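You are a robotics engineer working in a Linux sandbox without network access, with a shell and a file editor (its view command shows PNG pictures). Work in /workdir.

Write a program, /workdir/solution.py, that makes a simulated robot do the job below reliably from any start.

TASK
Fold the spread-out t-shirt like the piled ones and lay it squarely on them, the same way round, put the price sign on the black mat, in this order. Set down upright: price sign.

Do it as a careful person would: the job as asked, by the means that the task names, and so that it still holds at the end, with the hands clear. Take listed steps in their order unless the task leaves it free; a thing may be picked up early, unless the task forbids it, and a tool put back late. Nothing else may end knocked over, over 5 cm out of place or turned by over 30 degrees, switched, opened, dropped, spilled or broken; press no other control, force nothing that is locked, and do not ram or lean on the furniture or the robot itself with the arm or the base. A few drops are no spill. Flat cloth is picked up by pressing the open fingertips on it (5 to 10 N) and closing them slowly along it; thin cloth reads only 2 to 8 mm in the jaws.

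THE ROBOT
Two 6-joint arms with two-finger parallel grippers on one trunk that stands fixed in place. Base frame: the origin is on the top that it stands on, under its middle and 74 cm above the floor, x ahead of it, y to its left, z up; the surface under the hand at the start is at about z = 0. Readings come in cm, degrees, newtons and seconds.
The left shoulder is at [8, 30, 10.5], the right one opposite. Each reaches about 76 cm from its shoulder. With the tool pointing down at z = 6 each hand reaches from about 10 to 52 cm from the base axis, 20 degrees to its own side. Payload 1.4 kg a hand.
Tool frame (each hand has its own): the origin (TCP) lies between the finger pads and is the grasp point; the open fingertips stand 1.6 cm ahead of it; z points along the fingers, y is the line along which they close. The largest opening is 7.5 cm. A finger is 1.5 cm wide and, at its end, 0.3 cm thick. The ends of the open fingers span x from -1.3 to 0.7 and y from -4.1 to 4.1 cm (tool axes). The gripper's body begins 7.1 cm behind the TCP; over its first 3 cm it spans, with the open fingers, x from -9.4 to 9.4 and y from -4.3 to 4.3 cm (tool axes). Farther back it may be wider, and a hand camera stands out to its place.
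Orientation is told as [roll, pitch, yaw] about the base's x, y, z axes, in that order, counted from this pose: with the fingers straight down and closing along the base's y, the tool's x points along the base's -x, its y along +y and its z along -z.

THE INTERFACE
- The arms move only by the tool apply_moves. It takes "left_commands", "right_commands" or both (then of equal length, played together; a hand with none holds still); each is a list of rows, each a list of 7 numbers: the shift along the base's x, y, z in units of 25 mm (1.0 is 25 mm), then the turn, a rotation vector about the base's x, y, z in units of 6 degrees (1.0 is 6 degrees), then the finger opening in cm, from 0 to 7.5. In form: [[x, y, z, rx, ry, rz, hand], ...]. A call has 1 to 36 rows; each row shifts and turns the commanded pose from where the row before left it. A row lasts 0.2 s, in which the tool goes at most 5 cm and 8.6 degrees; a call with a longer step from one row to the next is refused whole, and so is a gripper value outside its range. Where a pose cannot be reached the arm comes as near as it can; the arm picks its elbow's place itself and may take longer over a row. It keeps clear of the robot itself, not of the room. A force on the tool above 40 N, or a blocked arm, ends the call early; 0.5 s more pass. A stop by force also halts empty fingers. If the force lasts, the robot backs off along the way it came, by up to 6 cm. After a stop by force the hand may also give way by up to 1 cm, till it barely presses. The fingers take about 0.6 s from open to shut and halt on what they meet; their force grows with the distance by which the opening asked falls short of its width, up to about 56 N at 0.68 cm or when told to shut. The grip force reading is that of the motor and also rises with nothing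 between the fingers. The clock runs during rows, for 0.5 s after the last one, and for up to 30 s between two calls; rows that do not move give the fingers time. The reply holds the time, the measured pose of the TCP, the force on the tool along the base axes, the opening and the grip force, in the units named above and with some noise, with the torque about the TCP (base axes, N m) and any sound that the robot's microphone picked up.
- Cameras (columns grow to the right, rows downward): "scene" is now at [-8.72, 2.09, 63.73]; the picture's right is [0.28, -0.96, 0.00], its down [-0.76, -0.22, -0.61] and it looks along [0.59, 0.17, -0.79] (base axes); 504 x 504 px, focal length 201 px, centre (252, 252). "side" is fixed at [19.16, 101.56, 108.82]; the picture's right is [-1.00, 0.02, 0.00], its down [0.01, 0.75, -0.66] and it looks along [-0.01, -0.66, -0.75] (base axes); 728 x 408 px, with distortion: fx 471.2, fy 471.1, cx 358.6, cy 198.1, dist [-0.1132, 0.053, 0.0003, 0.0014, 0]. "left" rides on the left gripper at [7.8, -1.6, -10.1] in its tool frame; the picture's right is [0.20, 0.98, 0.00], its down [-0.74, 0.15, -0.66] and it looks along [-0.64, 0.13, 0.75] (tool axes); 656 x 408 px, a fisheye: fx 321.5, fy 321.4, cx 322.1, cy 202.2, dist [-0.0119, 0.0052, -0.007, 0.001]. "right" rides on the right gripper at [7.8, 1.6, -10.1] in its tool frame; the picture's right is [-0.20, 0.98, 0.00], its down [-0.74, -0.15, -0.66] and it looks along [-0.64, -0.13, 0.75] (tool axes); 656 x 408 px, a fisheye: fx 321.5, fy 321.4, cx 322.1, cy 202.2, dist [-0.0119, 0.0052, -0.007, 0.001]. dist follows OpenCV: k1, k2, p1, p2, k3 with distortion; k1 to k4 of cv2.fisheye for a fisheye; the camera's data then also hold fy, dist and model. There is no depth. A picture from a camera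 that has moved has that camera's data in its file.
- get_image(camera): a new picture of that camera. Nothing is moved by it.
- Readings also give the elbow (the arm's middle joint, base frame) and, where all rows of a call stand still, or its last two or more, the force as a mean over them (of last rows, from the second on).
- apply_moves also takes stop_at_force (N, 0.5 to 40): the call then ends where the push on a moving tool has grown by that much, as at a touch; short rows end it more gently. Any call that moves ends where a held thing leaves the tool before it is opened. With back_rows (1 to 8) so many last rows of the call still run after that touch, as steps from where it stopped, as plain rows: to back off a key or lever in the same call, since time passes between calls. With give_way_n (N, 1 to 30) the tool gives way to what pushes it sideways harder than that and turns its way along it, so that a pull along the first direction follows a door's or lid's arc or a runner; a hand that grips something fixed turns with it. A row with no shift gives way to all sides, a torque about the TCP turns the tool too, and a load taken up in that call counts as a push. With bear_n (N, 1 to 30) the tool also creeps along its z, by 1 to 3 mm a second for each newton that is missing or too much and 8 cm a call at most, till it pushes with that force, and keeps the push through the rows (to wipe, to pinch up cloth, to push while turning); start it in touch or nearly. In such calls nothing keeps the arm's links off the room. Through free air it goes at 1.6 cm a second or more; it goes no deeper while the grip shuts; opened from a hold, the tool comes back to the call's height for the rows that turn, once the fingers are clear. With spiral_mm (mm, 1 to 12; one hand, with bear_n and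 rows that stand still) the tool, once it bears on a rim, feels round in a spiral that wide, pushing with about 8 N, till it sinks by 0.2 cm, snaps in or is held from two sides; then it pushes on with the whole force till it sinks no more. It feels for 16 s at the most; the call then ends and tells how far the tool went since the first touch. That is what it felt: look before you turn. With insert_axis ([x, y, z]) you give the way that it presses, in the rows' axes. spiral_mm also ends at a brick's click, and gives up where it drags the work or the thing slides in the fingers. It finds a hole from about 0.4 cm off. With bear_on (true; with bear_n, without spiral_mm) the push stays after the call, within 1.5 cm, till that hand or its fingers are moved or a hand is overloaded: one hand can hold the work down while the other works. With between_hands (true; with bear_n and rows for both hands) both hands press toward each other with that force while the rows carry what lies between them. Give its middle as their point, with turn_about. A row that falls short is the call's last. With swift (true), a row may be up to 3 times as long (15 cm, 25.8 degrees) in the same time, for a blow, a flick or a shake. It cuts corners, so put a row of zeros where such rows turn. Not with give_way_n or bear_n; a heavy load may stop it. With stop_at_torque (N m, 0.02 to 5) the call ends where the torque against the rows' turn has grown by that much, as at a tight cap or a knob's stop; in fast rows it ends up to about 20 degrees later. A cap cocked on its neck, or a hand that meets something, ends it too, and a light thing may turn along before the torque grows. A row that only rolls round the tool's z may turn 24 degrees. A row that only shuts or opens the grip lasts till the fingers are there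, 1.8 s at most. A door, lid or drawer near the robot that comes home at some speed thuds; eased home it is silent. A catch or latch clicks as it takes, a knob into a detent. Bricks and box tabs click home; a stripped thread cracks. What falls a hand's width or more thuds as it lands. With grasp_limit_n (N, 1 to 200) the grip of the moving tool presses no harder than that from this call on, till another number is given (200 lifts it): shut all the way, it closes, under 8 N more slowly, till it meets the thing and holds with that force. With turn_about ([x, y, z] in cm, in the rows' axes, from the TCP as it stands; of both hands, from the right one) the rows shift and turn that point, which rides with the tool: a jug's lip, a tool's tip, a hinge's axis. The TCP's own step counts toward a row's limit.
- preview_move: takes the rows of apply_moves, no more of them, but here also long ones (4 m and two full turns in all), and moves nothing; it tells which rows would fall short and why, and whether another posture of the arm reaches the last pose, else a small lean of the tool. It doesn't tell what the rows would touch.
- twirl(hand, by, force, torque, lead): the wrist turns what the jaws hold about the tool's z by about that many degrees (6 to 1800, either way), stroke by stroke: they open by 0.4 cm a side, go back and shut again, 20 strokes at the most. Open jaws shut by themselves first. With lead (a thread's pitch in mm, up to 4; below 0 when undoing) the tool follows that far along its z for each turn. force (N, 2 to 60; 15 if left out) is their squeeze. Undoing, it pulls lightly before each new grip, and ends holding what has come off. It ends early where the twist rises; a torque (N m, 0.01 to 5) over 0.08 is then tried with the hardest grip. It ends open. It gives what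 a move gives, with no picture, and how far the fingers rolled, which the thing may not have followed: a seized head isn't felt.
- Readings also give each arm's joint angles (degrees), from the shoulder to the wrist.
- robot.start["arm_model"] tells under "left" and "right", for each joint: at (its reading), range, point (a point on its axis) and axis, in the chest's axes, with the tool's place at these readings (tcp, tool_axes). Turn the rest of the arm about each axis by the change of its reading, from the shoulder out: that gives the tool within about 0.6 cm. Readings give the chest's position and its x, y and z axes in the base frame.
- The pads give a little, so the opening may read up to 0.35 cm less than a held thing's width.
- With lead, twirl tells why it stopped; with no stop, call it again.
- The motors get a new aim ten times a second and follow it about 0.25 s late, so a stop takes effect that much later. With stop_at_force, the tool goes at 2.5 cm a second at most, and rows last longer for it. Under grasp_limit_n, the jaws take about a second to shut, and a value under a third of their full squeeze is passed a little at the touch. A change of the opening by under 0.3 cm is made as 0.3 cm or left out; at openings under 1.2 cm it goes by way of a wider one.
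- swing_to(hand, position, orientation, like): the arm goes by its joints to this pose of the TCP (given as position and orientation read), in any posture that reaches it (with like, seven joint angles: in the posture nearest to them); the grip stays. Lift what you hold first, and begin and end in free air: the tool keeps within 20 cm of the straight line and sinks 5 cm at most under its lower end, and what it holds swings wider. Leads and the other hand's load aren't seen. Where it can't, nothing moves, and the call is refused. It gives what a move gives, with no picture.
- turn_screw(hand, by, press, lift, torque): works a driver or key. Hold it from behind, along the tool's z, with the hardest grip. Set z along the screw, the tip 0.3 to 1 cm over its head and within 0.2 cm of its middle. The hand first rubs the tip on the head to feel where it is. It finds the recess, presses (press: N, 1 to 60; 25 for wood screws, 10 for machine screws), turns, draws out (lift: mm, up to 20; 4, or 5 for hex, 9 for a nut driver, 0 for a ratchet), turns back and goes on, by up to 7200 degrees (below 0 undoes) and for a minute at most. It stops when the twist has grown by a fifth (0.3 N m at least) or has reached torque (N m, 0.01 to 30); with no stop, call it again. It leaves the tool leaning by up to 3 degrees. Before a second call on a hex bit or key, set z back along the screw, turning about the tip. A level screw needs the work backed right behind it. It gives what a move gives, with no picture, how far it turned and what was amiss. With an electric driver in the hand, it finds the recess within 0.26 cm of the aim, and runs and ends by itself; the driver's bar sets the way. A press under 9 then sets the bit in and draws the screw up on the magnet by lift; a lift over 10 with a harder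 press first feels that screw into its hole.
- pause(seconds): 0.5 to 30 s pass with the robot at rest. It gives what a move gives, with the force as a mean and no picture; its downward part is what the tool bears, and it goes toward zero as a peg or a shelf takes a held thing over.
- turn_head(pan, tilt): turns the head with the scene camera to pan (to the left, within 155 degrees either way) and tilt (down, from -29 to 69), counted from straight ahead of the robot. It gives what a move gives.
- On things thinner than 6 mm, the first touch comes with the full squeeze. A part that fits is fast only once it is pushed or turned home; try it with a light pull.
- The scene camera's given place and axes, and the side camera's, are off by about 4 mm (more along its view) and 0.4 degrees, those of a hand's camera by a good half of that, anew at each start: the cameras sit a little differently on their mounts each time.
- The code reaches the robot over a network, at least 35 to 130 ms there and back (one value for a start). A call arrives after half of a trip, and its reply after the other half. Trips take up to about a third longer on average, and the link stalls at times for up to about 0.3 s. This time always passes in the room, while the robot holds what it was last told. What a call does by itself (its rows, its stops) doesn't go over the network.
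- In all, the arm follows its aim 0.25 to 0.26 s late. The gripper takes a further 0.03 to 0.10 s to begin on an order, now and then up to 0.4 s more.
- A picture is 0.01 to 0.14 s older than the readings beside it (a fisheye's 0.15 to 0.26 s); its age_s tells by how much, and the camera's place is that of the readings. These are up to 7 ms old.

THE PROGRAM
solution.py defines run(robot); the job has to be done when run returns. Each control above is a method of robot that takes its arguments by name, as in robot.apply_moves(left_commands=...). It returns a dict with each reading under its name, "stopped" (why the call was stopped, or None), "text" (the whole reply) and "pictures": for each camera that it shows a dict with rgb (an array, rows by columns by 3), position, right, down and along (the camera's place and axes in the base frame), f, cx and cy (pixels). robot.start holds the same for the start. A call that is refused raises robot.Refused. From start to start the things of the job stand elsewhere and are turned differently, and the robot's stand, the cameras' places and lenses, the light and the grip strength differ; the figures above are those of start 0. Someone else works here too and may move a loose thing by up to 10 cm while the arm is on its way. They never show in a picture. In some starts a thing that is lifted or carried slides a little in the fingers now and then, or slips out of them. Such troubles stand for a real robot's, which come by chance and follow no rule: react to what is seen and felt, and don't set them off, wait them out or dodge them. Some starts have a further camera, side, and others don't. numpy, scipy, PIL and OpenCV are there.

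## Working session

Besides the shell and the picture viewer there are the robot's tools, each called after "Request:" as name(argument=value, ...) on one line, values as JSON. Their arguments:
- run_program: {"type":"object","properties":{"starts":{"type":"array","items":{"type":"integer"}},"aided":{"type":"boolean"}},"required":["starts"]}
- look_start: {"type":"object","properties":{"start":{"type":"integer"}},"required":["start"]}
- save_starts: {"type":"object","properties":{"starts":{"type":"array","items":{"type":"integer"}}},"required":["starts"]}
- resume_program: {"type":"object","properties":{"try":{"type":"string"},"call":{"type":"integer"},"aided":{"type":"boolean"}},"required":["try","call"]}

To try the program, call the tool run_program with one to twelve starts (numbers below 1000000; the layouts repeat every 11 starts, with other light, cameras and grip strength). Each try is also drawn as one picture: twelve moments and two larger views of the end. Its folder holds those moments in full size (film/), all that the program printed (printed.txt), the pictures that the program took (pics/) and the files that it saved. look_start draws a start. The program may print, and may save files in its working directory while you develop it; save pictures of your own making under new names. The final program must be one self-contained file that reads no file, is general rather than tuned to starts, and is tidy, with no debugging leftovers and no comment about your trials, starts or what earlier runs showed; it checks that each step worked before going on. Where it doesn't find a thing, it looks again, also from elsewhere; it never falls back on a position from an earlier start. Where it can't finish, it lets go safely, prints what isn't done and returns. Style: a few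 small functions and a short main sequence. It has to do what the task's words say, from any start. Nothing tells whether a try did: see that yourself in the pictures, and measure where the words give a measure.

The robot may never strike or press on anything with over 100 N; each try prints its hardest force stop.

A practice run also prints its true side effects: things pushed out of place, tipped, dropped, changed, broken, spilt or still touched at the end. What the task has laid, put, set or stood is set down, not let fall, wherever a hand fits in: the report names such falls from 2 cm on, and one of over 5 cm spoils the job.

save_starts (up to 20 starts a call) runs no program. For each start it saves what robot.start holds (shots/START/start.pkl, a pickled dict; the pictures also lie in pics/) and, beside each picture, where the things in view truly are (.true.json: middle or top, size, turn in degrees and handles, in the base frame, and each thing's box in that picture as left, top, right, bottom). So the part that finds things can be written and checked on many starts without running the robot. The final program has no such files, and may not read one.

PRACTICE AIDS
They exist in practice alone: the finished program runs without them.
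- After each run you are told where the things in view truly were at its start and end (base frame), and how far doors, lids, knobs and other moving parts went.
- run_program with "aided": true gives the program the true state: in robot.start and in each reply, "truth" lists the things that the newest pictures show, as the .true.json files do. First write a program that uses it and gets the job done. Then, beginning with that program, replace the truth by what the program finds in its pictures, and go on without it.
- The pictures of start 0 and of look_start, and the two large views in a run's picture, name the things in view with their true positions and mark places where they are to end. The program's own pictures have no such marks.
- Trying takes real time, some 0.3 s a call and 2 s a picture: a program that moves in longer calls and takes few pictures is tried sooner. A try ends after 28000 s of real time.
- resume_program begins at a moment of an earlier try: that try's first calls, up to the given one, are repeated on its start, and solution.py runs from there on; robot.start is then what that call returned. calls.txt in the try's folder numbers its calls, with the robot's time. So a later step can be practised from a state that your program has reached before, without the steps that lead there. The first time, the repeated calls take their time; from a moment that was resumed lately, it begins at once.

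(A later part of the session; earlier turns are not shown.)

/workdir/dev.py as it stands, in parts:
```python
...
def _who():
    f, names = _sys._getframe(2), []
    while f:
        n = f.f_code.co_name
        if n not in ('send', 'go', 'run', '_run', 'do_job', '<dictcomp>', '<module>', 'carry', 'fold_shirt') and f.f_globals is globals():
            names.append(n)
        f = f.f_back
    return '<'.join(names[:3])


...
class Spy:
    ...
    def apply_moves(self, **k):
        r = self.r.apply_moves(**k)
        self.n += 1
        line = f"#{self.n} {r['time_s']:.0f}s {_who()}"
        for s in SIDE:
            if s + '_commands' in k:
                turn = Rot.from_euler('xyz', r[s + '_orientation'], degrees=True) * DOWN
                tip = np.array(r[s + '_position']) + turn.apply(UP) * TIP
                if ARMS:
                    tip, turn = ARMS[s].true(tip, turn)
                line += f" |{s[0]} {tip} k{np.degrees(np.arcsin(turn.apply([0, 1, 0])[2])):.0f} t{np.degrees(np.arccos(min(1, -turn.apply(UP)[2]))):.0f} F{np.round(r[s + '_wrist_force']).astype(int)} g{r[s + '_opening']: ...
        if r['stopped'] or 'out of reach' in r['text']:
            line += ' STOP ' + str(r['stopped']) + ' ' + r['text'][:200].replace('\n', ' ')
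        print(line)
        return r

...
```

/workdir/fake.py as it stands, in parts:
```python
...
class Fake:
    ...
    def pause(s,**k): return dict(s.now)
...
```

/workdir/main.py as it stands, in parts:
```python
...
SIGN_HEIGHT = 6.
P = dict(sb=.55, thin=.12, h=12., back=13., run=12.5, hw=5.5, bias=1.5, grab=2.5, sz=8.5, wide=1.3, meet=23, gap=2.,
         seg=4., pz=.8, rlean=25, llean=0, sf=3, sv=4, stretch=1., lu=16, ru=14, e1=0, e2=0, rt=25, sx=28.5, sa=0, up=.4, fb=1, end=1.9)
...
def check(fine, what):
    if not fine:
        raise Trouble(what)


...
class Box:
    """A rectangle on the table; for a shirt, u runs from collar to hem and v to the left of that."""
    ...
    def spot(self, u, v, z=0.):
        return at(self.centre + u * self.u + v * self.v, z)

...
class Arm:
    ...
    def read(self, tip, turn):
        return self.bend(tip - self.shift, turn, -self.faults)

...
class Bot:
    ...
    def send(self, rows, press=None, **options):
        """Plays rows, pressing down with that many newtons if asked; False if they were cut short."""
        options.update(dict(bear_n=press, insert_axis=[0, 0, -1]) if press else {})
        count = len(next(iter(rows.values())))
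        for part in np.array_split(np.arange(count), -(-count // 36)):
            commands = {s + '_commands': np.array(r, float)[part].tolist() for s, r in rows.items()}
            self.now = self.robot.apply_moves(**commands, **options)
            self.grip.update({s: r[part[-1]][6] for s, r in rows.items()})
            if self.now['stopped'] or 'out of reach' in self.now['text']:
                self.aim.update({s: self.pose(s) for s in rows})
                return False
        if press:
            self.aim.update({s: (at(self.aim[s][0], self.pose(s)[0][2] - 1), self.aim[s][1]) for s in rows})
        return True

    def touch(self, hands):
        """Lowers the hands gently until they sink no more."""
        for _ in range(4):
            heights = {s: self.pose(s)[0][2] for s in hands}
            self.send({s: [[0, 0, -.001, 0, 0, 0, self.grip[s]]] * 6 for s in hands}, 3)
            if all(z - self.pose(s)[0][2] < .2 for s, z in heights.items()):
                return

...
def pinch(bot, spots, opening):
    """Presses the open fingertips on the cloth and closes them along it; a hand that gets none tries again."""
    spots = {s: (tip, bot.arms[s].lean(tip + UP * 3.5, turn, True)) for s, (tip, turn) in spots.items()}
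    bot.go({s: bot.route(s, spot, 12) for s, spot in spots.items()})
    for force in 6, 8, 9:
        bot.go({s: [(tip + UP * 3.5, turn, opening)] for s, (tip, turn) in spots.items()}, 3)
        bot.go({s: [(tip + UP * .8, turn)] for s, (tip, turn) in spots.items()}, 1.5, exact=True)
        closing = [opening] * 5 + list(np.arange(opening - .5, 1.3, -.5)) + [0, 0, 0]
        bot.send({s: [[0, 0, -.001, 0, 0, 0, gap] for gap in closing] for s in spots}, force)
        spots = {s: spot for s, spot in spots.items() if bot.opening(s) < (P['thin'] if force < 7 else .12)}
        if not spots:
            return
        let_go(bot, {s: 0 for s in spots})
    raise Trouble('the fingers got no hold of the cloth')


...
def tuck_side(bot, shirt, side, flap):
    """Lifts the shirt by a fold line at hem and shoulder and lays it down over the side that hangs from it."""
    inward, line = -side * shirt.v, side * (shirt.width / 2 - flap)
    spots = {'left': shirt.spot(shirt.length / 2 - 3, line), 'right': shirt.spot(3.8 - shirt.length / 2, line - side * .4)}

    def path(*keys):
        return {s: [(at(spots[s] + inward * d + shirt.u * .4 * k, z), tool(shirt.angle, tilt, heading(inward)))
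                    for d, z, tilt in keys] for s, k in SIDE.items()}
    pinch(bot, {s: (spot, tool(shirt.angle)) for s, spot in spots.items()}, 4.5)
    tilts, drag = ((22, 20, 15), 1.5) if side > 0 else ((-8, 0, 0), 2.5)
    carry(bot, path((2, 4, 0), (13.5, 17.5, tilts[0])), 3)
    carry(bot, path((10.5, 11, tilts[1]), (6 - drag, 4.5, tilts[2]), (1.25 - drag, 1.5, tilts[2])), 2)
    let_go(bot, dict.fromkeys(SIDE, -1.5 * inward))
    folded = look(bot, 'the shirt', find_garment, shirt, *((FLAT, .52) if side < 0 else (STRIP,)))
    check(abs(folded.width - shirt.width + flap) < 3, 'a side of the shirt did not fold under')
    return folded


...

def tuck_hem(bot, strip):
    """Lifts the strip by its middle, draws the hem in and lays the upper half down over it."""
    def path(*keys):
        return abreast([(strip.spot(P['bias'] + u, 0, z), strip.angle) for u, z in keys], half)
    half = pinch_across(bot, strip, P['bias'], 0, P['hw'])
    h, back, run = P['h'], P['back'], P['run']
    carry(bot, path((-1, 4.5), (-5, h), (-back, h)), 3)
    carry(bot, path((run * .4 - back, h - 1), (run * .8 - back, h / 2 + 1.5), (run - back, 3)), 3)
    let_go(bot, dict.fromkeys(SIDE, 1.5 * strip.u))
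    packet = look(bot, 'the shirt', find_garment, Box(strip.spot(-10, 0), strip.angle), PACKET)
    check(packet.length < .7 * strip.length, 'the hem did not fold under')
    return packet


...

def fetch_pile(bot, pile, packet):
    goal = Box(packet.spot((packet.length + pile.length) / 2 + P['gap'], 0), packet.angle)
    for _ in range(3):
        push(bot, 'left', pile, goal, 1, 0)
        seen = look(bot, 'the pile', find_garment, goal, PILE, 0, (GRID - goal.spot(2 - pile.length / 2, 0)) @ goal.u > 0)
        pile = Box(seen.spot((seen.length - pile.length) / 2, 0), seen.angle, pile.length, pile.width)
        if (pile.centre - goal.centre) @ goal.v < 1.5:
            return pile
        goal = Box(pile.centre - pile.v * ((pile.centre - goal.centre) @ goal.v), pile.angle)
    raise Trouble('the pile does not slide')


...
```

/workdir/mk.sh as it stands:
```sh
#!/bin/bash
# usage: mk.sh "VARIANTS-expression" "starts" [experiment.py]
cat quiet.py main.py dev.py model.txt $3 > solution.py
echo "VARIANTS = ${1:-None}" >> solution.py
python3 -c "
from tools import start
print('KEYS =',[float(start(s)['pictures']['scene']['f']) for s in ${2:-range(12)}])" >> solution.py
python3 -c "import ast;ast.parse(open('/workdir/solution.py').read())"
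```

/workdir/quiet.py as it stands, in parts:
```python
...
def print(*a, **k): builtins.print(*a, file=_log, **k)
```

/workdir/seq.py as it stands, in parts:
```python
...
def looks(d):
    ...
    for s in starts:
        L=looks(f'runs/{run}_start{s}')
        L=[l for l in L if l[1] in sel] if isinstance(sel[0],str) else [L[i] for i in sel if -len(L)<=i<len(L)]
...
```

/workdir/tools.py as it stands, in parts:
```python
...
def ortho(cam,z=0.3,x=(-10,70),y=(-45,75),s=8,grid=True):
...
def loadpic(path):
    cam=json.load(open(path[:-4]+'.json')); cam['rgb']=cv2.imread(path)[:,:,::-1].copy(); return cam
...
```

View /workdir/tmp/z.png

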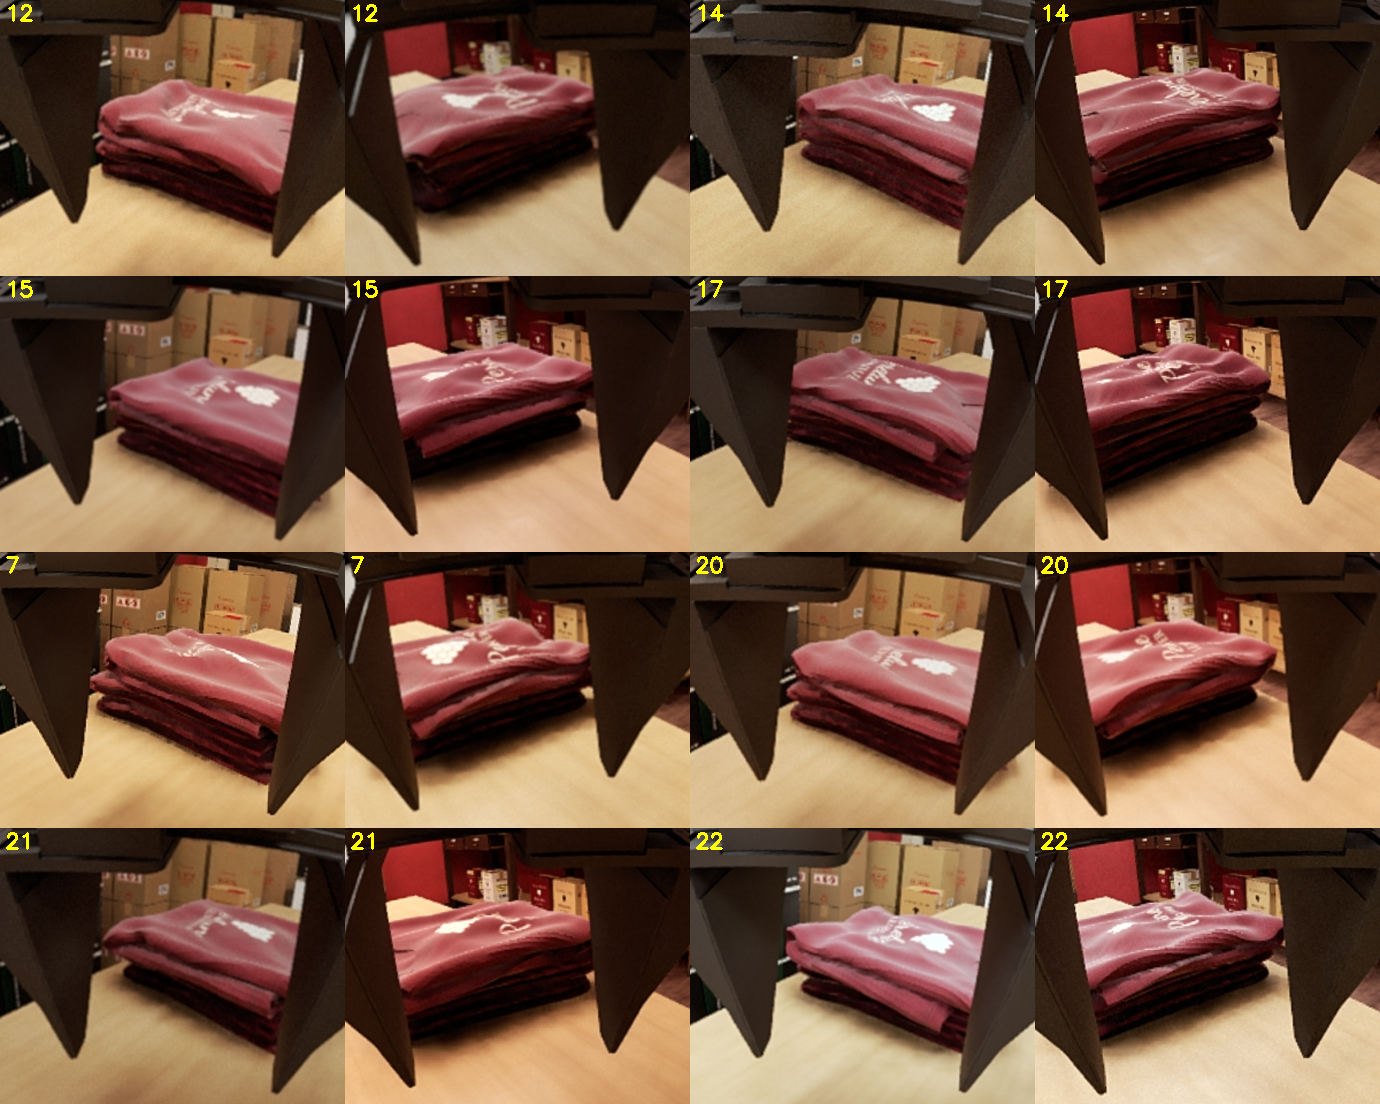

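```bash
cd /workdir && cat > tmp/sh.py <<'E'
import sys; sys.path.insert(0,'.')
from tools import *
import seq
run=sys.argv[1]; rows=[]
S=5.5
for s in eval(sys.argv[2]):
    L=seq.looks(f'runs/{run}_start{s}')
    def pick(w,i=-1):
        p=[p for p,x in L if x==w]; return loadpic(p[i]) if p else None
    col=[]
    for w,z,x in (('bring',.8,(5,55)),('tuck_hem',1.5,(6,38)),('fetch_pile',3,(34,60)),('stack',5.5,(32,62))):
        c=pick(w)
        im=ortho(c,z=z,x=x,y=(-5,26),s=S,grid=False) if c else np.zeros((int((x[1]-x[0])*S),int(31*S),3),'u1')
        cv2.putText(im,str(s),(3,14),0,.45,(0,0,0),1); col.append(im)
    rows.append(np.vstack(col))
cv2.imwrite('tmp/z.png',np.hstack(rows))
E
python3 tmp/sh.py 034 "[12,14,15,17,7,20,21,22]"; for s in 12 14 15 17 7 20 21 22; do echo $s; grep -E "SEEN the (shirt|pile) <" runs/034_start$s/log.txt | sed -n '4,8p' | sed 's/  SEEN the [a-z]*//' | tr '\n' ' '; echo; done
```

```text
12
 <[29.6  9.6] a=-2.0 42.1x17.5>  <[22.1  9.9] a=1.7 22.5x18.3>  <[41.6 50.5] a=1.4 21.5x17.1>  <[47.8 10.5] a=6.0 21.5x17.0>  <[47.7 10.8] a=-1.6 23.6x18.6> 
14
 <[29.4 10.2] a=-3.0 42.1x17.0>  <[21.4 10.7] a=-5.4 22.7x17.3>  <[43.3 52. ] a=2.1 22.0x17.3>  <[47.   8.7] a=-1.5 21.3x16.9>  <[47.2  8.5] a=-1.5 24.2x18.0> 
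15
 <[29.3 10.5] a=-2.3 42.6x17.8>  <[21.2 11. ] a=-6.7 24.0x18.7>  <[43.5 52.2] a=2.0 22.3x17.4>  <[47.7  7.9] a=-4.1 21.7x17.4>  <[47.4  7.6] a=-2.4 24.1x19.7> 
17
 <[29.5 10.4] a=-0.8 42.2x17.2>  <[21.2 10.2] a=3.1 22.9x17.9>  <[42.2 51.4] a=1.8 21.7x17.1>  <[47.  11.5] a=6.4 21.3x17.1>  <[47.5 11.6] a=3.0 24.3x18.1> 
7
 <[29.  10.5] a=-2.7 43.1x17.9>  <[20.7 11.4] a=-4.3 23.2x18.7>  <[43.3 53.1] a=1.9 22.4x17.8>  <[46.7  9.4] a=-0.8 21.3x17.4>  <[46.5  9. ] a=-0.8 23.5x19.0> 
20
 <[29.7 10.5] a=-2.0 43.8x18.7>  <[21.6 11. ] a=-0.8 23.9x19.4>  <[43.5 52.9] a=1.6 22.8x17.8>  <[48.4 10.8] a=1.9 21.8x17.5>  <[48.4 10.1] a=0.0 24.2x19.8> 
21
 <[29.1 10.5] a=-0.4 42.8x18.0>  <[20.9 10.8] a=-11.5 23.2x20.1>  <[43.7 52.3] a=1.2 22.7x17.6>  <[46.8  5.8] a=-6.8 22.4x17.5>  <[46.6  6.5] a=-3.0 24.9x19.6> 
22
 <[29.3 10.2] a=-1.2 42.8x18.3>  <[21.4 10.5] a=-0.7 23.6x19.0>  <[44.1 52.1] a=0.8 22.3x17.4>  <[47.7 10.7] a=2.2 21.4x17.3>  <[47.6 11. ] a=0.0 24.2x20.0> 
```

View /workdir/tmp/z.png

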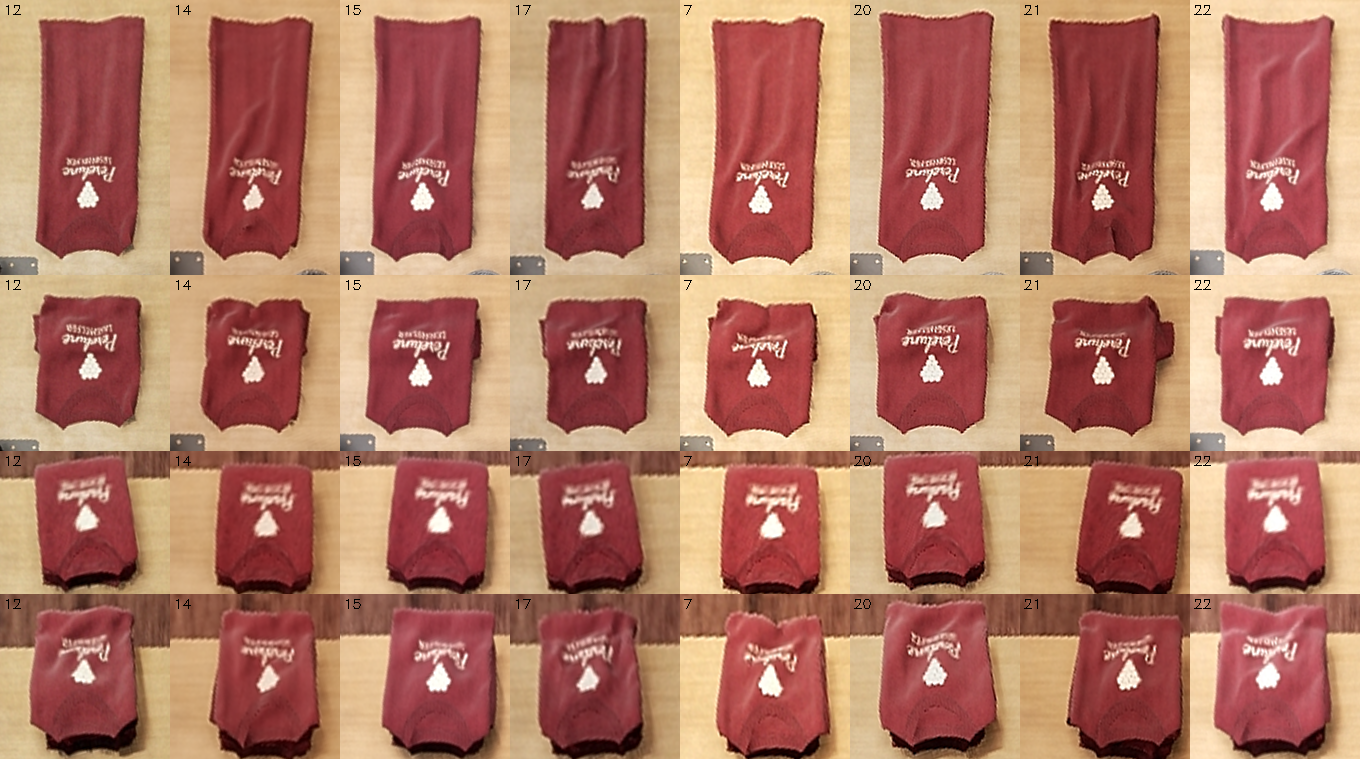

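```bash
cd /workdir && cat > tmp/tr.py <<'E'
import sys,re,glob,numpy as np
np.set_printoptions(precision=1,suppress=True,linewidth=200)
def stages(d):
    who='';T=None;out={};F=[]
    for l in open(d+'/log.txt'):
        if l.startswith('#') and 'rest' not in l and ' pic ' not in l: who=l.split()[2].split('<')[-1]
        if ' pic scene' in l: F=[]
        if 'T shirt' in l:
            n=np.array(re.findall(r'-?\d+\.\d+',l),float); T=dict(c=n[:12].reshape(4,3),top=n[12],own=n[13:25].reshape(4,3),neck=n[25:28])
        if 'T folded' in l: F.append(np.array(re.findall(r'-?\d+\.\d+',l),float))
        m=re.search(r'SEEN the (shirt|pile) <\[ *(\S+) +(\S+) *\] a=(\S+) (\S+)x(\S+)>',l)
        if m and (m[1]=='shirt' or who!='tuck_hem'): out[who]=dict(T,seen=np.array(m.groups()[1:],float),F=F)
    return out
def lat(p,seen):
    a=np.radians(seen[2]); return (p[...,:2]-seen[:2])@[-np.sin(a),np.cos(a)]
def order(c):
    c=c[np.argsort(c[:,0])]; n,f=c[:2],c[2:]; return np.r_[n[np.argsort(n[:,1])],f[np.argsort(f[:,1])]]
if __name__=='__main__':
  for r in sys.argv[1:]:
    for d in sorted(glob.glob(f'runs/{r}_start*')):
        S=stages(d)
        if 'stack' not in S: continue
        st=S['bring']['seen']; pl=S['fetch_pile']['seen']
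        print(d[5:].replace('start','').ljust(7),'strip',lat(order(S['bring']['c']),st),'%.1f'%lat(S['bring']['neck'],st),'pack',lat(order(S['tuck_hem']['c']),st),'%.1f'%lat(S['tuck_hem']['neck'],st),
              'pile a%.1f v%.1f'%(pl[2]-st[2],lat(pl,st)),'stack',lat(order(S['stack']['c']),pl),'%.1f'%lat(S['stack']['neck'],pl))
E
python3 tmp/tr.py 033 034
```

```text
033_0   strip [-8.7  8.2 -9.8  9.8] -0.1 pack [-9.1  8.4 -8.4 11.4] 0.1 pile a5.2 v1.6 stack [-10.3   8.5  -9.4   8.7] -0.5
033_1   strip [ -9.9   8.6 -10.4  10.4] -0.7 pack [ -9.6   9.3 -11.5   8. ] -0.1 pile a-2.5 v-3.3 stack [-9.9  8.1 -9.4  8.4] -2.0
033_10  strip [ -9.5   8.3 -10.4  10. ] -0.2 pack [ -9.2   8.9 -10.3   9.2] 0.4 pile a2.0 v-1.1 stack [-10.5   9.   -8.5   9.3] -0.6
033_11  strip [-9.1  9.  -9.9  9.5] 0.4 pack [-8.4 10.8 -8.6 10.6] 1.4 pile a4.5 v0.6 stack [-11.5   7.9  -8.6   7.3] -2.0
033_2   strip [-8.5  9.  -8.3 11.3] -0.4 pack [-7.9  9.8 -8.2 10.9] 0.5 pile a2.0 v0.4 stack [-8.8 10.3 -8.4  9.2] -0.1
033_3   strip [-7.7  9.7 -9.2 10.2] -0.2 pack [-7.9 10.6 -9.2  8.6] 0.3 pile a0.8 v-0.2 stack [-8.9 11.2 -9.3  8.8] 0.7
033_4   strip [-9.1  9.  -9.1  9.9] -0.5 pack [-8.9 10.2 -8.4  7.8] 0.5 pile a3.4 v0.2 stack [-9.1 10.5 -9.6  7.2] 0.7
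033_5   strip [-8.8  8.6 -8.9  9.5] -0.3 pack [-7.9  9.7 -9.6 10.5] 0.9 pile a-0.6 v-1.1 stack [-11.8   7.5  -8.5   7.6] -2.4
033_6   strip [-10.3   8.9  -9.8   9.7] -1.5 pack [-10.3   9.4  -9.8   8.2] -1.5 pile a3.2 v0.6 stack [-12.    8.9  -9.8   8.2] -2.4
033_8   strip [-8.1  8.7 -9.9  9.7] 0.2 pack [ -8.1   9.4 -10.    8.9] 0.7 pile a0.3 v-1.8 stack [-10.6   8.2  -8.8   7.9] -0.7
033_9   strip [-8.7  7.7 -9.8  9. ] -0.3 pack [-8.9  8.9 -9.4  8.6] 0.5 pile a2.1 v0.1 stack [-11.7   7.8  -9.1   8.7] -0.9
034_12  strip [-7.7 10.2 -8.6 11.1] 0.1 pack [-7.9 10.5 -8.4 11.6] 0.0 pile a8.0 v1.5 stack [-8.1 12.  -9.3  7.9] 1.6
034_14  strip [-8.3  7.9 -9.3  9.3] -0.3 pack [-8.2  8.6 -9.8  9.1] 0.3 pile a1.5 v-0.6 stack [-10.3   8.1  -8.4   7.5] -1.1
034_15  strip [-9.2  8.8 -9.2 10. ] -0.5 pack [-8.7 10.3 -9.4 10.2] 0.5 pile a-1.8 v-1.9 stack [-9.9  9.6 -9.5  8.8] -0.3
034_17  strip [-8.9  9.  -8.7  9.1] 0.2 pack [-9.4  9.  -8.5 10.7] -0.0 pile a7.2 v1.3 stack [-8.5 10.1 -9.8  8.3] 1.1
034_20  strip [-9.4  9.2 -9.9 10.5] -0.4 pack [-9.1  9.8 -8.8  8.5] -0.1 pile a3.9 v1.0 stack [-10.7   9.6  -9.5   7.3] -0.8
034_21  strip [-8.5  9.4 -9.3 10.1] -1.1 pack [ -8.5  11.  -12.4   8.9] 0.3 pile a-6.4 v-4.6 stack [-9.7  9.7 -6.9 10.6] -1.0
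034_22  strip [-9.4  8.7 -9.5 10.8] -0.1 pack [-8.9  9.6 -8.6 11.5] 0.8 pile a3.4 v0.9 stack [-8.  11.6 -9.4  9.7] 1.9
034_7   strip [ -9.7   7.7 -10.2  10. ] -0.5 pack [-9.1  9.5 -9.8  8.1] 0.3 pile a1.9 v-0.3 stack [-10.3   8.6  -9.6   7.5] -0.8
```

```bash
cd /workdir && cp main.py tmp/main_034.py && python3 - <<'E'
s=open('main.py').read()
def rep(a,b):
    global s
    assert s.count(a)==1,(s.count(a),a)
    s=s.replace(a,b)
rep('''            self.now = self.robot.apply_moves(**commands, **options)
''','''            try:
                self.now = self.robot.apply_moves(**commands, **options)
            except self.robot.Refused as refusal:
                self.now = dict(self.robot.pause(seconds=.5), stopped=repr(refusal))
''')
rep('''    def touch(self, hands):
''','''    def stay(self, hands, openings, press=None):
        self.send({s: [[0, 0, -.001, 0, 0, 0, self.grip[s] if gap is None else gap] for gap in openings] for s in hands}, press)

    def touch(self, hands):
''')
rep("self.send({s: [[0, 0, -.001, 0, 0, 0, self.grip[s]]] * 6 for s in hands}, 3)","self.stay(hands, [None] * 6, 3)")
rep('''        closing = [opening] * 5 + list(np.arange(opening - .5, 1.3, -.5)) + [0, 0, 0]
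        bot.send({s: [[0, 0, -.001, 0, 0, 0, gap] for gap in closing] for s in spots}, force)
''','''        bot.stay(spots, [opening] * 12, force)
        bot.stay(spots, [*np.arange(opening - .5, 1.3, -.5), 0])
        bot.stay(spots, [0] * 3)
''')
rep("line - side * .4)}","line - side * P['taper'])}")
rep("wide=1.3","wide=.2, taper=0")
rep('''    check(packet.length < .7 * strip.length, 'the hem did not fold under')
    return packet
''','''    check(packet.length < .7 * strip.length, 'the hem did not fold under')
    return Box(strip.spot((packet.centre - strip.centre) @ strip.u, 0), strip.angle, packet.length, strip.width)
''')
rep("P['gap'], 0), packet.angle)","P['gap'], 0), packet.angle - P['lag'])")
rep("end=1.9","end=1.9, lag=3.5")
open('main.py','w').write(s)
d=open('dev.py').read()
d=d.replace("""        r = self.r.apply_moves(**k)
""","""        try:
            r = self.r.apply_moves(**k)
        except self.Refused as e:
            print('REFUSED', e)
            raise
""").replace("('send', 'go',","('send', 'stay', 'go',")
open('dev.py','w').write(d)
E
python3 chk.py 0; ./mk.sh "[dict(wide=.1,taper=0),dict(wide=.5,taper=.1)]" "[13,16,19,4,23,24,25,26,27,28,29,30]"
```

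```text
 8 rows err 0.0 right 7 | arms 3.6 upper motor 7 | self 6.1 cam mastfoot right 7 | low 5.9 << #70 133s slide<bring |l [45.5  9.1  2. ] k0 t0 F[ 0 -1  0] g
#152 292s rest |l [15.  57.6 16. ] k0 t3 F[ 0 -1  0] g7.50 |r [ 19.6 -55.6  16. ] k0 t3 F[1 0 0] g7. time 292
```

Request:
run_program(starts=[13,16,19,4,23,24,25,26,27,28,29,30], aided=true)

```text
start 13: the program ran to its end; ended at 449 s after 212 calls; force stops 0; side effects: none; picture: runs/035_start13/film.png
truly, at the start (base frame, cm): red t-shirt middle [31.8, 7.8, 0.2], its own corners (two of the hem, then the upper outer ends) [[55.8, -7.6, 0.2], [54.0, 25.6, 0.2], [19.0, 32.4, 0.3], [21.6, -18.0, 0.3]], the middle of its top edge [11.5, 6.7, 0.2], 100% lying open; price sign middle [10.7, -14.0, 3.0], turned -60.0 degrees; black mat top [21.0, 47.0, 0.2], turned 90.0 degrees; folded red t-shirt middle [44.2, 52.2, 3.1], turned 91.0 degrees; folded red t-shirt middle [43.1, 52.9, 1.0], turned 89.0 degrees
truly, at the end (base frame, cm): red t-shirt middle [43.9, 53.0, 5.6], its own corners (two of the hem, then the upper outer ends) [[45.0, 49.2, 4.3], [34.8, 56.6, 5.1], [38.3, 50.2, 4.7], [39.3, 57.3, 6.4]], the middle of its top edge [31.8, 55.1, 3.7], 28% lying open; price sign middle [20.7, 47.7, 3.2], turned 90.0 degrees; black mat top [21.0, 47.0, 0.2], turned 90.0 degrees; folded red t-shirt middle [41.9, 52.3, 1.0], turned 88.0 degrees; folded red t-shirt middle [43.8, 52.2, 3.1], turned 88.0 degrees

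start 16: the program ran to its end; ended at 370 s after 195 calls; force stops 0; side effects: none; picture: runs/035_start16/film.png
truly, at the start (base frame, cm): red t-shirt middle [31.8, 12.5, 0.2], its own corners (two of the hem, then the upper outer ends) [[55.5, -3.4, 0.2], [54.4, 29.8, 0.2], [19.5, 37.3, 0.3], [21.1, -13.1, 0.3]], the middle of its top edge [11.5, 11.8, 0.2], 100% lying open; price sign middle [1.6, -12.9, 3.0], turned -110.0 degrees; black mat top [21.0, 47.0, 0.2], turned 90.0 degrees; folded red t-shirt middle [44.2, 52.2, 3.1], turned 91.0 degrees; folded red t-shirt middle [43.1, 52.9, 1.0], turned 89.0 degrees
truly, at the end (base frame, cm): red t-shirt middle [42.8, 52.4, 5.3], its own corners (two of the hem, then the upper outer ends) [[34.0, 48.6, 4.9], [33.8, 56.2, 5.0], [38.7, 50.2, 5.0], [40.0, 56.4, 5.1]], the middle of its top edge [31.1, 53.7, 4.3], 29% lying open; price sign middle [21.5, 47.8, 3.2], turned 90.0 degrees; black mat top [21.0, 47.0, 0.2], turned 90.0 degrees; folded red t-shirt middle [42.4, 52.4, 3.1], turned 84.0 degrees; folded red t-shirt middle [41.4, 51.9, 1.0], turned 88.0 degrees

start 19: the program ran to its end; ended at 419 s after 216 calls; force stops 1, the hardest at 40 N; side effects: none; picture: runs/035_start19/film.png
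truly, at the start (base frame, cm): red t-shirt middle [31.0, 8.1, 0.2], its own corners (two of the hem, then the upper outer ends) [[56.4, -4.9, 0.2], [51.4, 28.0, 0.2], [15.9, 31.4, 0.3], [23.4, -18.5, 0.3]], the middle of its top edge [10.9, 5.1, 0.2], 100% lying open; price sign middle [10.0, -11.1, 3.0], turned 103.0 degrees; black mat top [21.0, 47.0, 0.2], turned 90.0 degrees; folded red t-shirt middle [44.2, 52.2, 3.1], turned 91.0 degrees; folded red t-shirt middle [43.1, 52.9, 1.0], turned 89.0 degrees
truly, at the end (base frame, cm): red t-shirt middle [43.7, 52.0, 5.3], its own corners (two of the hem, then the upper outer ends) [[33.7, 46.4, 5.1], [34.2, 55.7, 5.2], [38.7, 48.4, 5.2], [42.2, 57.7, 5.1]], the middle of its top edge [32.3, 52.1, 4.3], 28% lying open; price sign middle [21.3, 47.1, 3.2], turned -89.0 degrees; black mat top [21.0, 47.0, 0.2], turned 90.0 degrees; folded red t-shirt middle [42.7, 51.6, 3.1], turned 87.0 degrees; folded red t-shirt middle [41.4, 51.0, 1.0], turned 90.0 degrees

start 4: the program ran to its end; ended at 439 s after 215 calls; force stops 0; side effects: none; picture: runs/035_start4/film.png
truly, at the start (base frame, cm): red t-shirt middle [33.3, 11.3, 0.2], its own corners (two of the hem, then the upper outer ends) [[58.1, -2.8, 0.2], [54.6, 30.3, 0.2], [19.2, 35.2, 0.3], [24.5, -15.0, 0.3]], the middle of its top edge [13.1, 9.2, 0.2], 100% lying open; price sign middle [7.7, -9.5, 3.0], turned -133.0 degrees; black mat top [21.0, 47.0, 0.2], turned 90.0 degrees; folded red t-shirt middle [44.2, 52.2, 3.1], turned 91.0 degrees; folded red t-shirt middle [43.1, 52.9, 1.0], turned 89.0 degrees
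truly, at the end (base frame, cm): red t-shirt middle [42.5, 52.4, 5.2], its own corners (two of the hem, then the upper outer ends) [[33.9, 48.4, 4.8], [34.6, 57.3, 5.0], [38.2, 47.6, 5.4], [38.8, 57.5, 5.2]], the middle of its top edge [30.0, 52.8, 4.1], 30% lying open; price sign middle [20.2, 47.4, 3.2], turned 90.0 degrees; black mat top [21.0, 47.0, 0.2], turned 90.0 degrees; folded red t-shirt middle [41.8, 52.1, 3.1], turned 91.0 degrees; folded red t-shirt middle [40.7, 51.9, 1.0], turned 89.0 degrees

start 23: the program ran to its end; ended at 422 s after 229 calls; force stops 0; side effects: none; picture: runs/035_start23/film.png
truly, at the start (base frame, cm): red t-shirt middle [29.6, 3.5, 0.2], its own corners (two of the hem, then the upper outer ends) [[55.4, -8.7, 0.2], [49.3, 24.1, 0.2], [13.7, 26.2, 0.2], [22.9, -23.4, 0.3]], the middle of its top edge [9.7, -0.2, 0.2], 100% lying open; price sign middle [5.8, -14.6, 3.0], turned 131.0 degrees; black mat top [21.0, 47.0, 0.2], turned 90.0 degrees; folded red t-shirt middle [44.2, 52.2, 3.1], turned 91.0 degrees; folded red t-shirt middle [43.1, 52.9, 1.0], turned 89.0 degrees
truly, at the end (base frame, cm): red t-shirt middle [43.7, 55.2, 5.2], its own corners (two of the hem, then the upper outer ends) [[34.8, 51.7, 5.0], [35.0, 59.5, 5.1], [39.4, 51.6, 5.3], [39.4, 59.3, 5.1]], the middle of its top edge [31.9, 57.1, 4.3], 30% lying open; price sign middle [20.5, 47.2, 3.2], turned -90.0 degrees; black mat top [21.0, 47.0, 0.2], turned 90.0 degrees; folded red t-shirt middle [41.5, 54.1, 3.1], turned 87.0 degrees; folded red t-shirt middle [40.4, 54.3, 1.0], turned 87.0 degrees

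start 24: the program ran to its end; ended at 415 s after 217 calls; force stops 0; side effects: none; picture: runs/035_start24/film.png
truly, at the start (base frame, cm): red t-shirt middle [31.8, 7.8, 0.2], its own corners (two of the hem, then the upper outer ends) [[55.8, -7.6, 0.2], [54.0, 25.6, 0.2], [19.0, 32.4, 0.3], [21.6, -18.0, 0.3]], the middle of its top edge [11.5, 6.7, 0.2], 100% lying open; price sign middle [10.7, -14.0, 3.0], turned -60.0 degrees; black mat top [21.0, 47.0, 0.2], turned 90.0 degrees; folded red t-shirt middle [44.2, 52.2, 3.1], turned 91.0 degrees; folded red t-shirt middle [43.1, 52.9, 1.0], turned 89.0 degrees
truly, at the end (base frame, cm): red t-shirt middle [42.5, 53.6, 5.3], its own corners (two of the hem, then the upper outer ends) [[34.2, 50.9, 4.8], [34.8, 57.0, 5.1], [37.6, 49.5, 5.5], [39.1, 56.4, 5.3]], the middle of its top edge [30.5, 54.2, 4.3], 29% lying open; price sign middle [20.9, 47.8, 3.2], turned 90.0 degrees; black mat top [21.0, 47.0, 0.2], turned 90.0 degrees; folded red t-shirt middle [41.2, 52.4, 3.1], turned 90.0 degrees; folded red t-shirt middle [40.2, 52.3, 1.0], turned 89.0 degrees

start 25: the program ran to its end; ended at 444 s after 209 calls; force stops 0; side effects: none; picture: runs/035_start25/film.png
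truly, at the start (base frame, cm): red t-shirt middle [35.4, 11.7, 0.2], its own corners (two of the hem, then the upper outer ends) [[59.7, -3.3, 0.2], [57.3, 29.9, 0.2], [22.2, 36.0, 0.3], [25.8, -14.3, 0.3]], the middle of its top edge [15.2, 10.2, 0.2], 100% lying open; price sign middle [2.1, -13.1, 3.0], turned -128.0 degrees; black mat top [21.0, 47.0, 0.2], turned 90.0 degrees; folded red t-shirt middle [44.2, 52.2, 3.1], turned 91.0 degrees; folded red t-shirt middle [43.1, 52.9, 1.0], turned 89.0 degrees
truly, at the end (base frame, cm): red t-shirt middle [43.4, 52.8, 5.2], its own corners (two of the hem, then the upper outer ends) [[34.5, 49.3, 4.8], [34.7, 59.0, 5.0], [38.6, 49.9, 5.1], [39.5, 57.6, 5.0]], the middle of its top edge [31.7, 54.0, 4.3], 30% lying open; price sign middle [20.5, 45.7, 3.2], turned 89.0 degrees; black mat top [21.0, 47.0, 0.2], turned 90.0 degrees; folded red t-shirt middle [42.5, 52.2, 3.1], turned 89.0 degrees; folded red t-shirt middle [41.1, 52.1, 1.0], turned 89.0 degrees

start 26: the program ran to its end; ended at 394 s after 214 calls; force stops 0; side effects: none; picture: runs/035_start26/film.png
truly, at the start (base frame, cm): red t-shirt middle [33.3, 11.3, 0.2], its own corners (two of the hem, then the upper outer ends) [[58.1, -2.8, 0.2], [54.6, 30.3, 0.2], [19.2, 35.2, 0.3], [24.5, -15.0, 0.3]], the middle of its top edge [13.1, 9.2, 0.2], 100% lying open; price sign middle [7.7, -9.5, 3.0], turned -133.0 degrees; black mat top [21.0, 47.0, 0.2], turned 90.0 degrees; folded red t-shirt middle [44.2, 52.2, 3.1], turned 91.0 degrees; folded red t-shirt middle [43.1, 52.9, 1.0], turned 89.0 degrees
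truly, at the end (base frame, cm): red t-shirt middle [43.0, 53.5, 5.3], its own corners (two of the hem, then the upper outer ends) [[35.6, 49.6, 4.8], [34.9, 57.0, 5.0], [38.4, 51.2, 5.0], [39.5, 56.9, 5.4]], the middle of its top edge [30.6, 55.7, 4.3], 30% lying open; price sign middle [21.1, 47.4, 3.2], turned 89.0 degrees; black mat top [21.0, 47.0, 0.2], turned 90.0 degrees; folded red t-shirt middle [42.0, 53.1, 3.1], turned 89.0 degrees; folded red t-shirt middle [40.5, 52.9, 1.0], turned 89.0 degrees

start 27: the program ran to its end; ended at 425 s after 211 calls; force stops 0; side effects: none; picture: runs/035_start27/film.png
truly, at the start (base frame, cm): red t-shirt middle [31.8, 12.5, 0.2], its own corners (two of the hem, then the upper outer ends) [[55.5, -3.4, 0.2], [54.4, 29.8, 0.2], [19.5, 37.3, 0.3], [21.1, -13.1, 0.3]], the middle of its top edge [11.5, 11.8, 0.2], 100% lying open; price sign middle [1.6, -12.9, 3.0], turned -110.0 degrees; black mat top [21.0, 47.0, 0.2], turned 90.0 degrees; folded red t-shirt middle [44.2, 52.2, 3.1], turned 91.0 degrees; folded red t-shirt middle [43.1, 52.9, 1.0], turned 89.0 degrees
truly, at the end (base frame, cm): red t-shirt middle [43.9, 53.4, 5.3], its own corners (two of the hem, then the upper outer ends) [[35.4, 47.9, 4.6], [35.4, 57.3, 5.1], [38.9, 50.0, 5.0], [40.8, 58.2, 5.1]], the middle of its top edge [32.0, 55.7, 4.3], 30% lying open; price sign middle [20.5, 46.2, 3.2], turned 90.0 degrees; black mat top [21.0, 47.0, 0.2], turned 90.0 degrees; folded red t-shirt middle [43.0, 53.2, 3.1], turned 86.0 degrees; folded red t-shirt middle [41.8, 52.6, 1.0], turned 88.0 degrees

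start 28: the program ran to its end; ended at 410 s after 269 calls; force stops 0; side effects: none; picture: runs/035_start28/film.png
truly, at the start (base frame, cm): red t-shirt middle [34.2, 5.0, 0.2], its own corners (two of the hem, then the upper outer ends) [[57.8, -11.1, 0.2], [56.9, 22.2, 0.2], [22.1, 29.9, 0.3], [23.4, -20.5, 0.3]], the middle of its top edge [13.9, 4.5, 0.2], 100% lying open; price sign middle [1.7, -17.4, 3.0], turned -119.0 degrees; black mat top [21.0, 47.0, 0.2], turned 90.0 degrees; folded red t-shirt middle [44.2, 52.2, 3.1], turned 91.0 degrees; folded red t-shirt middle [43.1, 52.9, 1.0], turned 89.0 degrees
truly, at the end (base frame, cm): red t-shirt middle [45.9, 53.4, 5.6], its own corners (two of the hem, then the upper outer ends) [[46.0, 50.0, 4.3], [38.7, 58.0, 5.1], [39.8, 51.6, 4.9], [42.6, 58.6, 6.1]], the middle of its top edge [34.8, 54.9, 2.3], 27% lying open; price sign middle [20.0, 46.6, 3.2], turned 89.0 degrees; black mat top [21.0, 47.0, 0.2], turned 90.0 degrees; folded red t-shirt middle [44.1, 53.3, 1.0], turned 85.0 degrees; folded red t-shirt middle [47.2, 53.1, 3.1], turned 82.0 degrees

start 29: the program ran to its end; ended at 413 s after 384 calls; force stops 0; side effects: none; picture: runs/035_start29/film.png
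truly, at the start (base frame, cm): red t-shirt middle [30.3, 8.9, 0.2], its own corners (two of the hem, then the upper outer ends) [[53.7, -7.5, 0.2], [53.3, 25.8, 0.2], [18.9, 33.9, 0.2], [19.1, -16.4, 0.3]], the middle of its top edge [10.1, 8.7, 0.2], 100% lying open; price sign middle [2.7, -16.4, 3.0], turned 53.0 degrees; black mat top [21.0, 47.0, 0.2], turned 90.0 degrees; folded red t-shirt middle [44.2, 52.2, 3.1], turned 91.0 degrees; folded red t-shirt middle [43.1, 52.9, 1.0], turned 89.0 degrees
truly, at the end (base frame, cm): red t-shirt middle [43.0, 53.4, 5.3], its own corners (two of the hem, then the upper outer ends) [[33.2, 49.5, 4.8], [33.9, 57.4, 5.1], [39.6, 50.1, 5.9], [40.0, 59.5, 5.1]], the middle of its top edge [31.2, 53.9, 4.3], 28% lying open; price sign middle [20.3, 45.8, 3.2], turned -90.0 degrees; black mat top [21.0, 47.0, 0.2], turned 90.0 degrees; folded red t-shirt middle [41.1, 52.6, 3.1], turned 89.0 degrees; folded red t-shirt middle [40.0, 52.6, 1.0], turned 89.0 degrees

start 30: the program ran to its end; ended at 408 s after 215 calls; force stops 0; side effects: none; picture: runs/035_start30/film.png
truly, at the start (base frame, cm): red t-shirt middle [31.0, 8.1, 0.2], its own corners (two of the hem, then the upper outer ends) [[56.4, -4.9, 0.2], [51.4, 28.0, 0.2], [15.9, 31.4, 0.3], [23.4, -18.5, 0.3]], the middle of its top edge [10.9, 5.1, 0.2], 100% lying open; price sign middle [10.0, -11.1, 3.0], turned 103.0 degrees; black mat top [21.0, 47.0, 0.2], turned 90.0 degrees; folded red t-shirt middle [44.2, 52.2, 3.1], turned 91.0 degrees; folded red t-shirt middle [43.1, 52.9, 1.0], turned 89.0 degrees
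truly, at the end (base frame, cm): red t-shirt middle [43.3, 52.6, 5.3], its own corners (two of the hem, then the upper outer ends) [[34.6, 47.8, 5.1], [35.2, 55.9, 5.0], [37.4, 48.3, 5.4], [40.1, 56.9, 5.1]], the middle of its top edge [31.2, 52.4, 4.3], 29% lying open; price sign middle [21.0, 47.2, 3.2], turned -90.0 degrees; black mat top [21.0, 47.0, 0.2], turned 90.0 degrees; folded red t-shirt middle [42.4, 53.1, 3.1], turned 83.0 degrees; folded red t-shirt middle [41.3, 52.0, 1.0], turned 89.0 degrees
```

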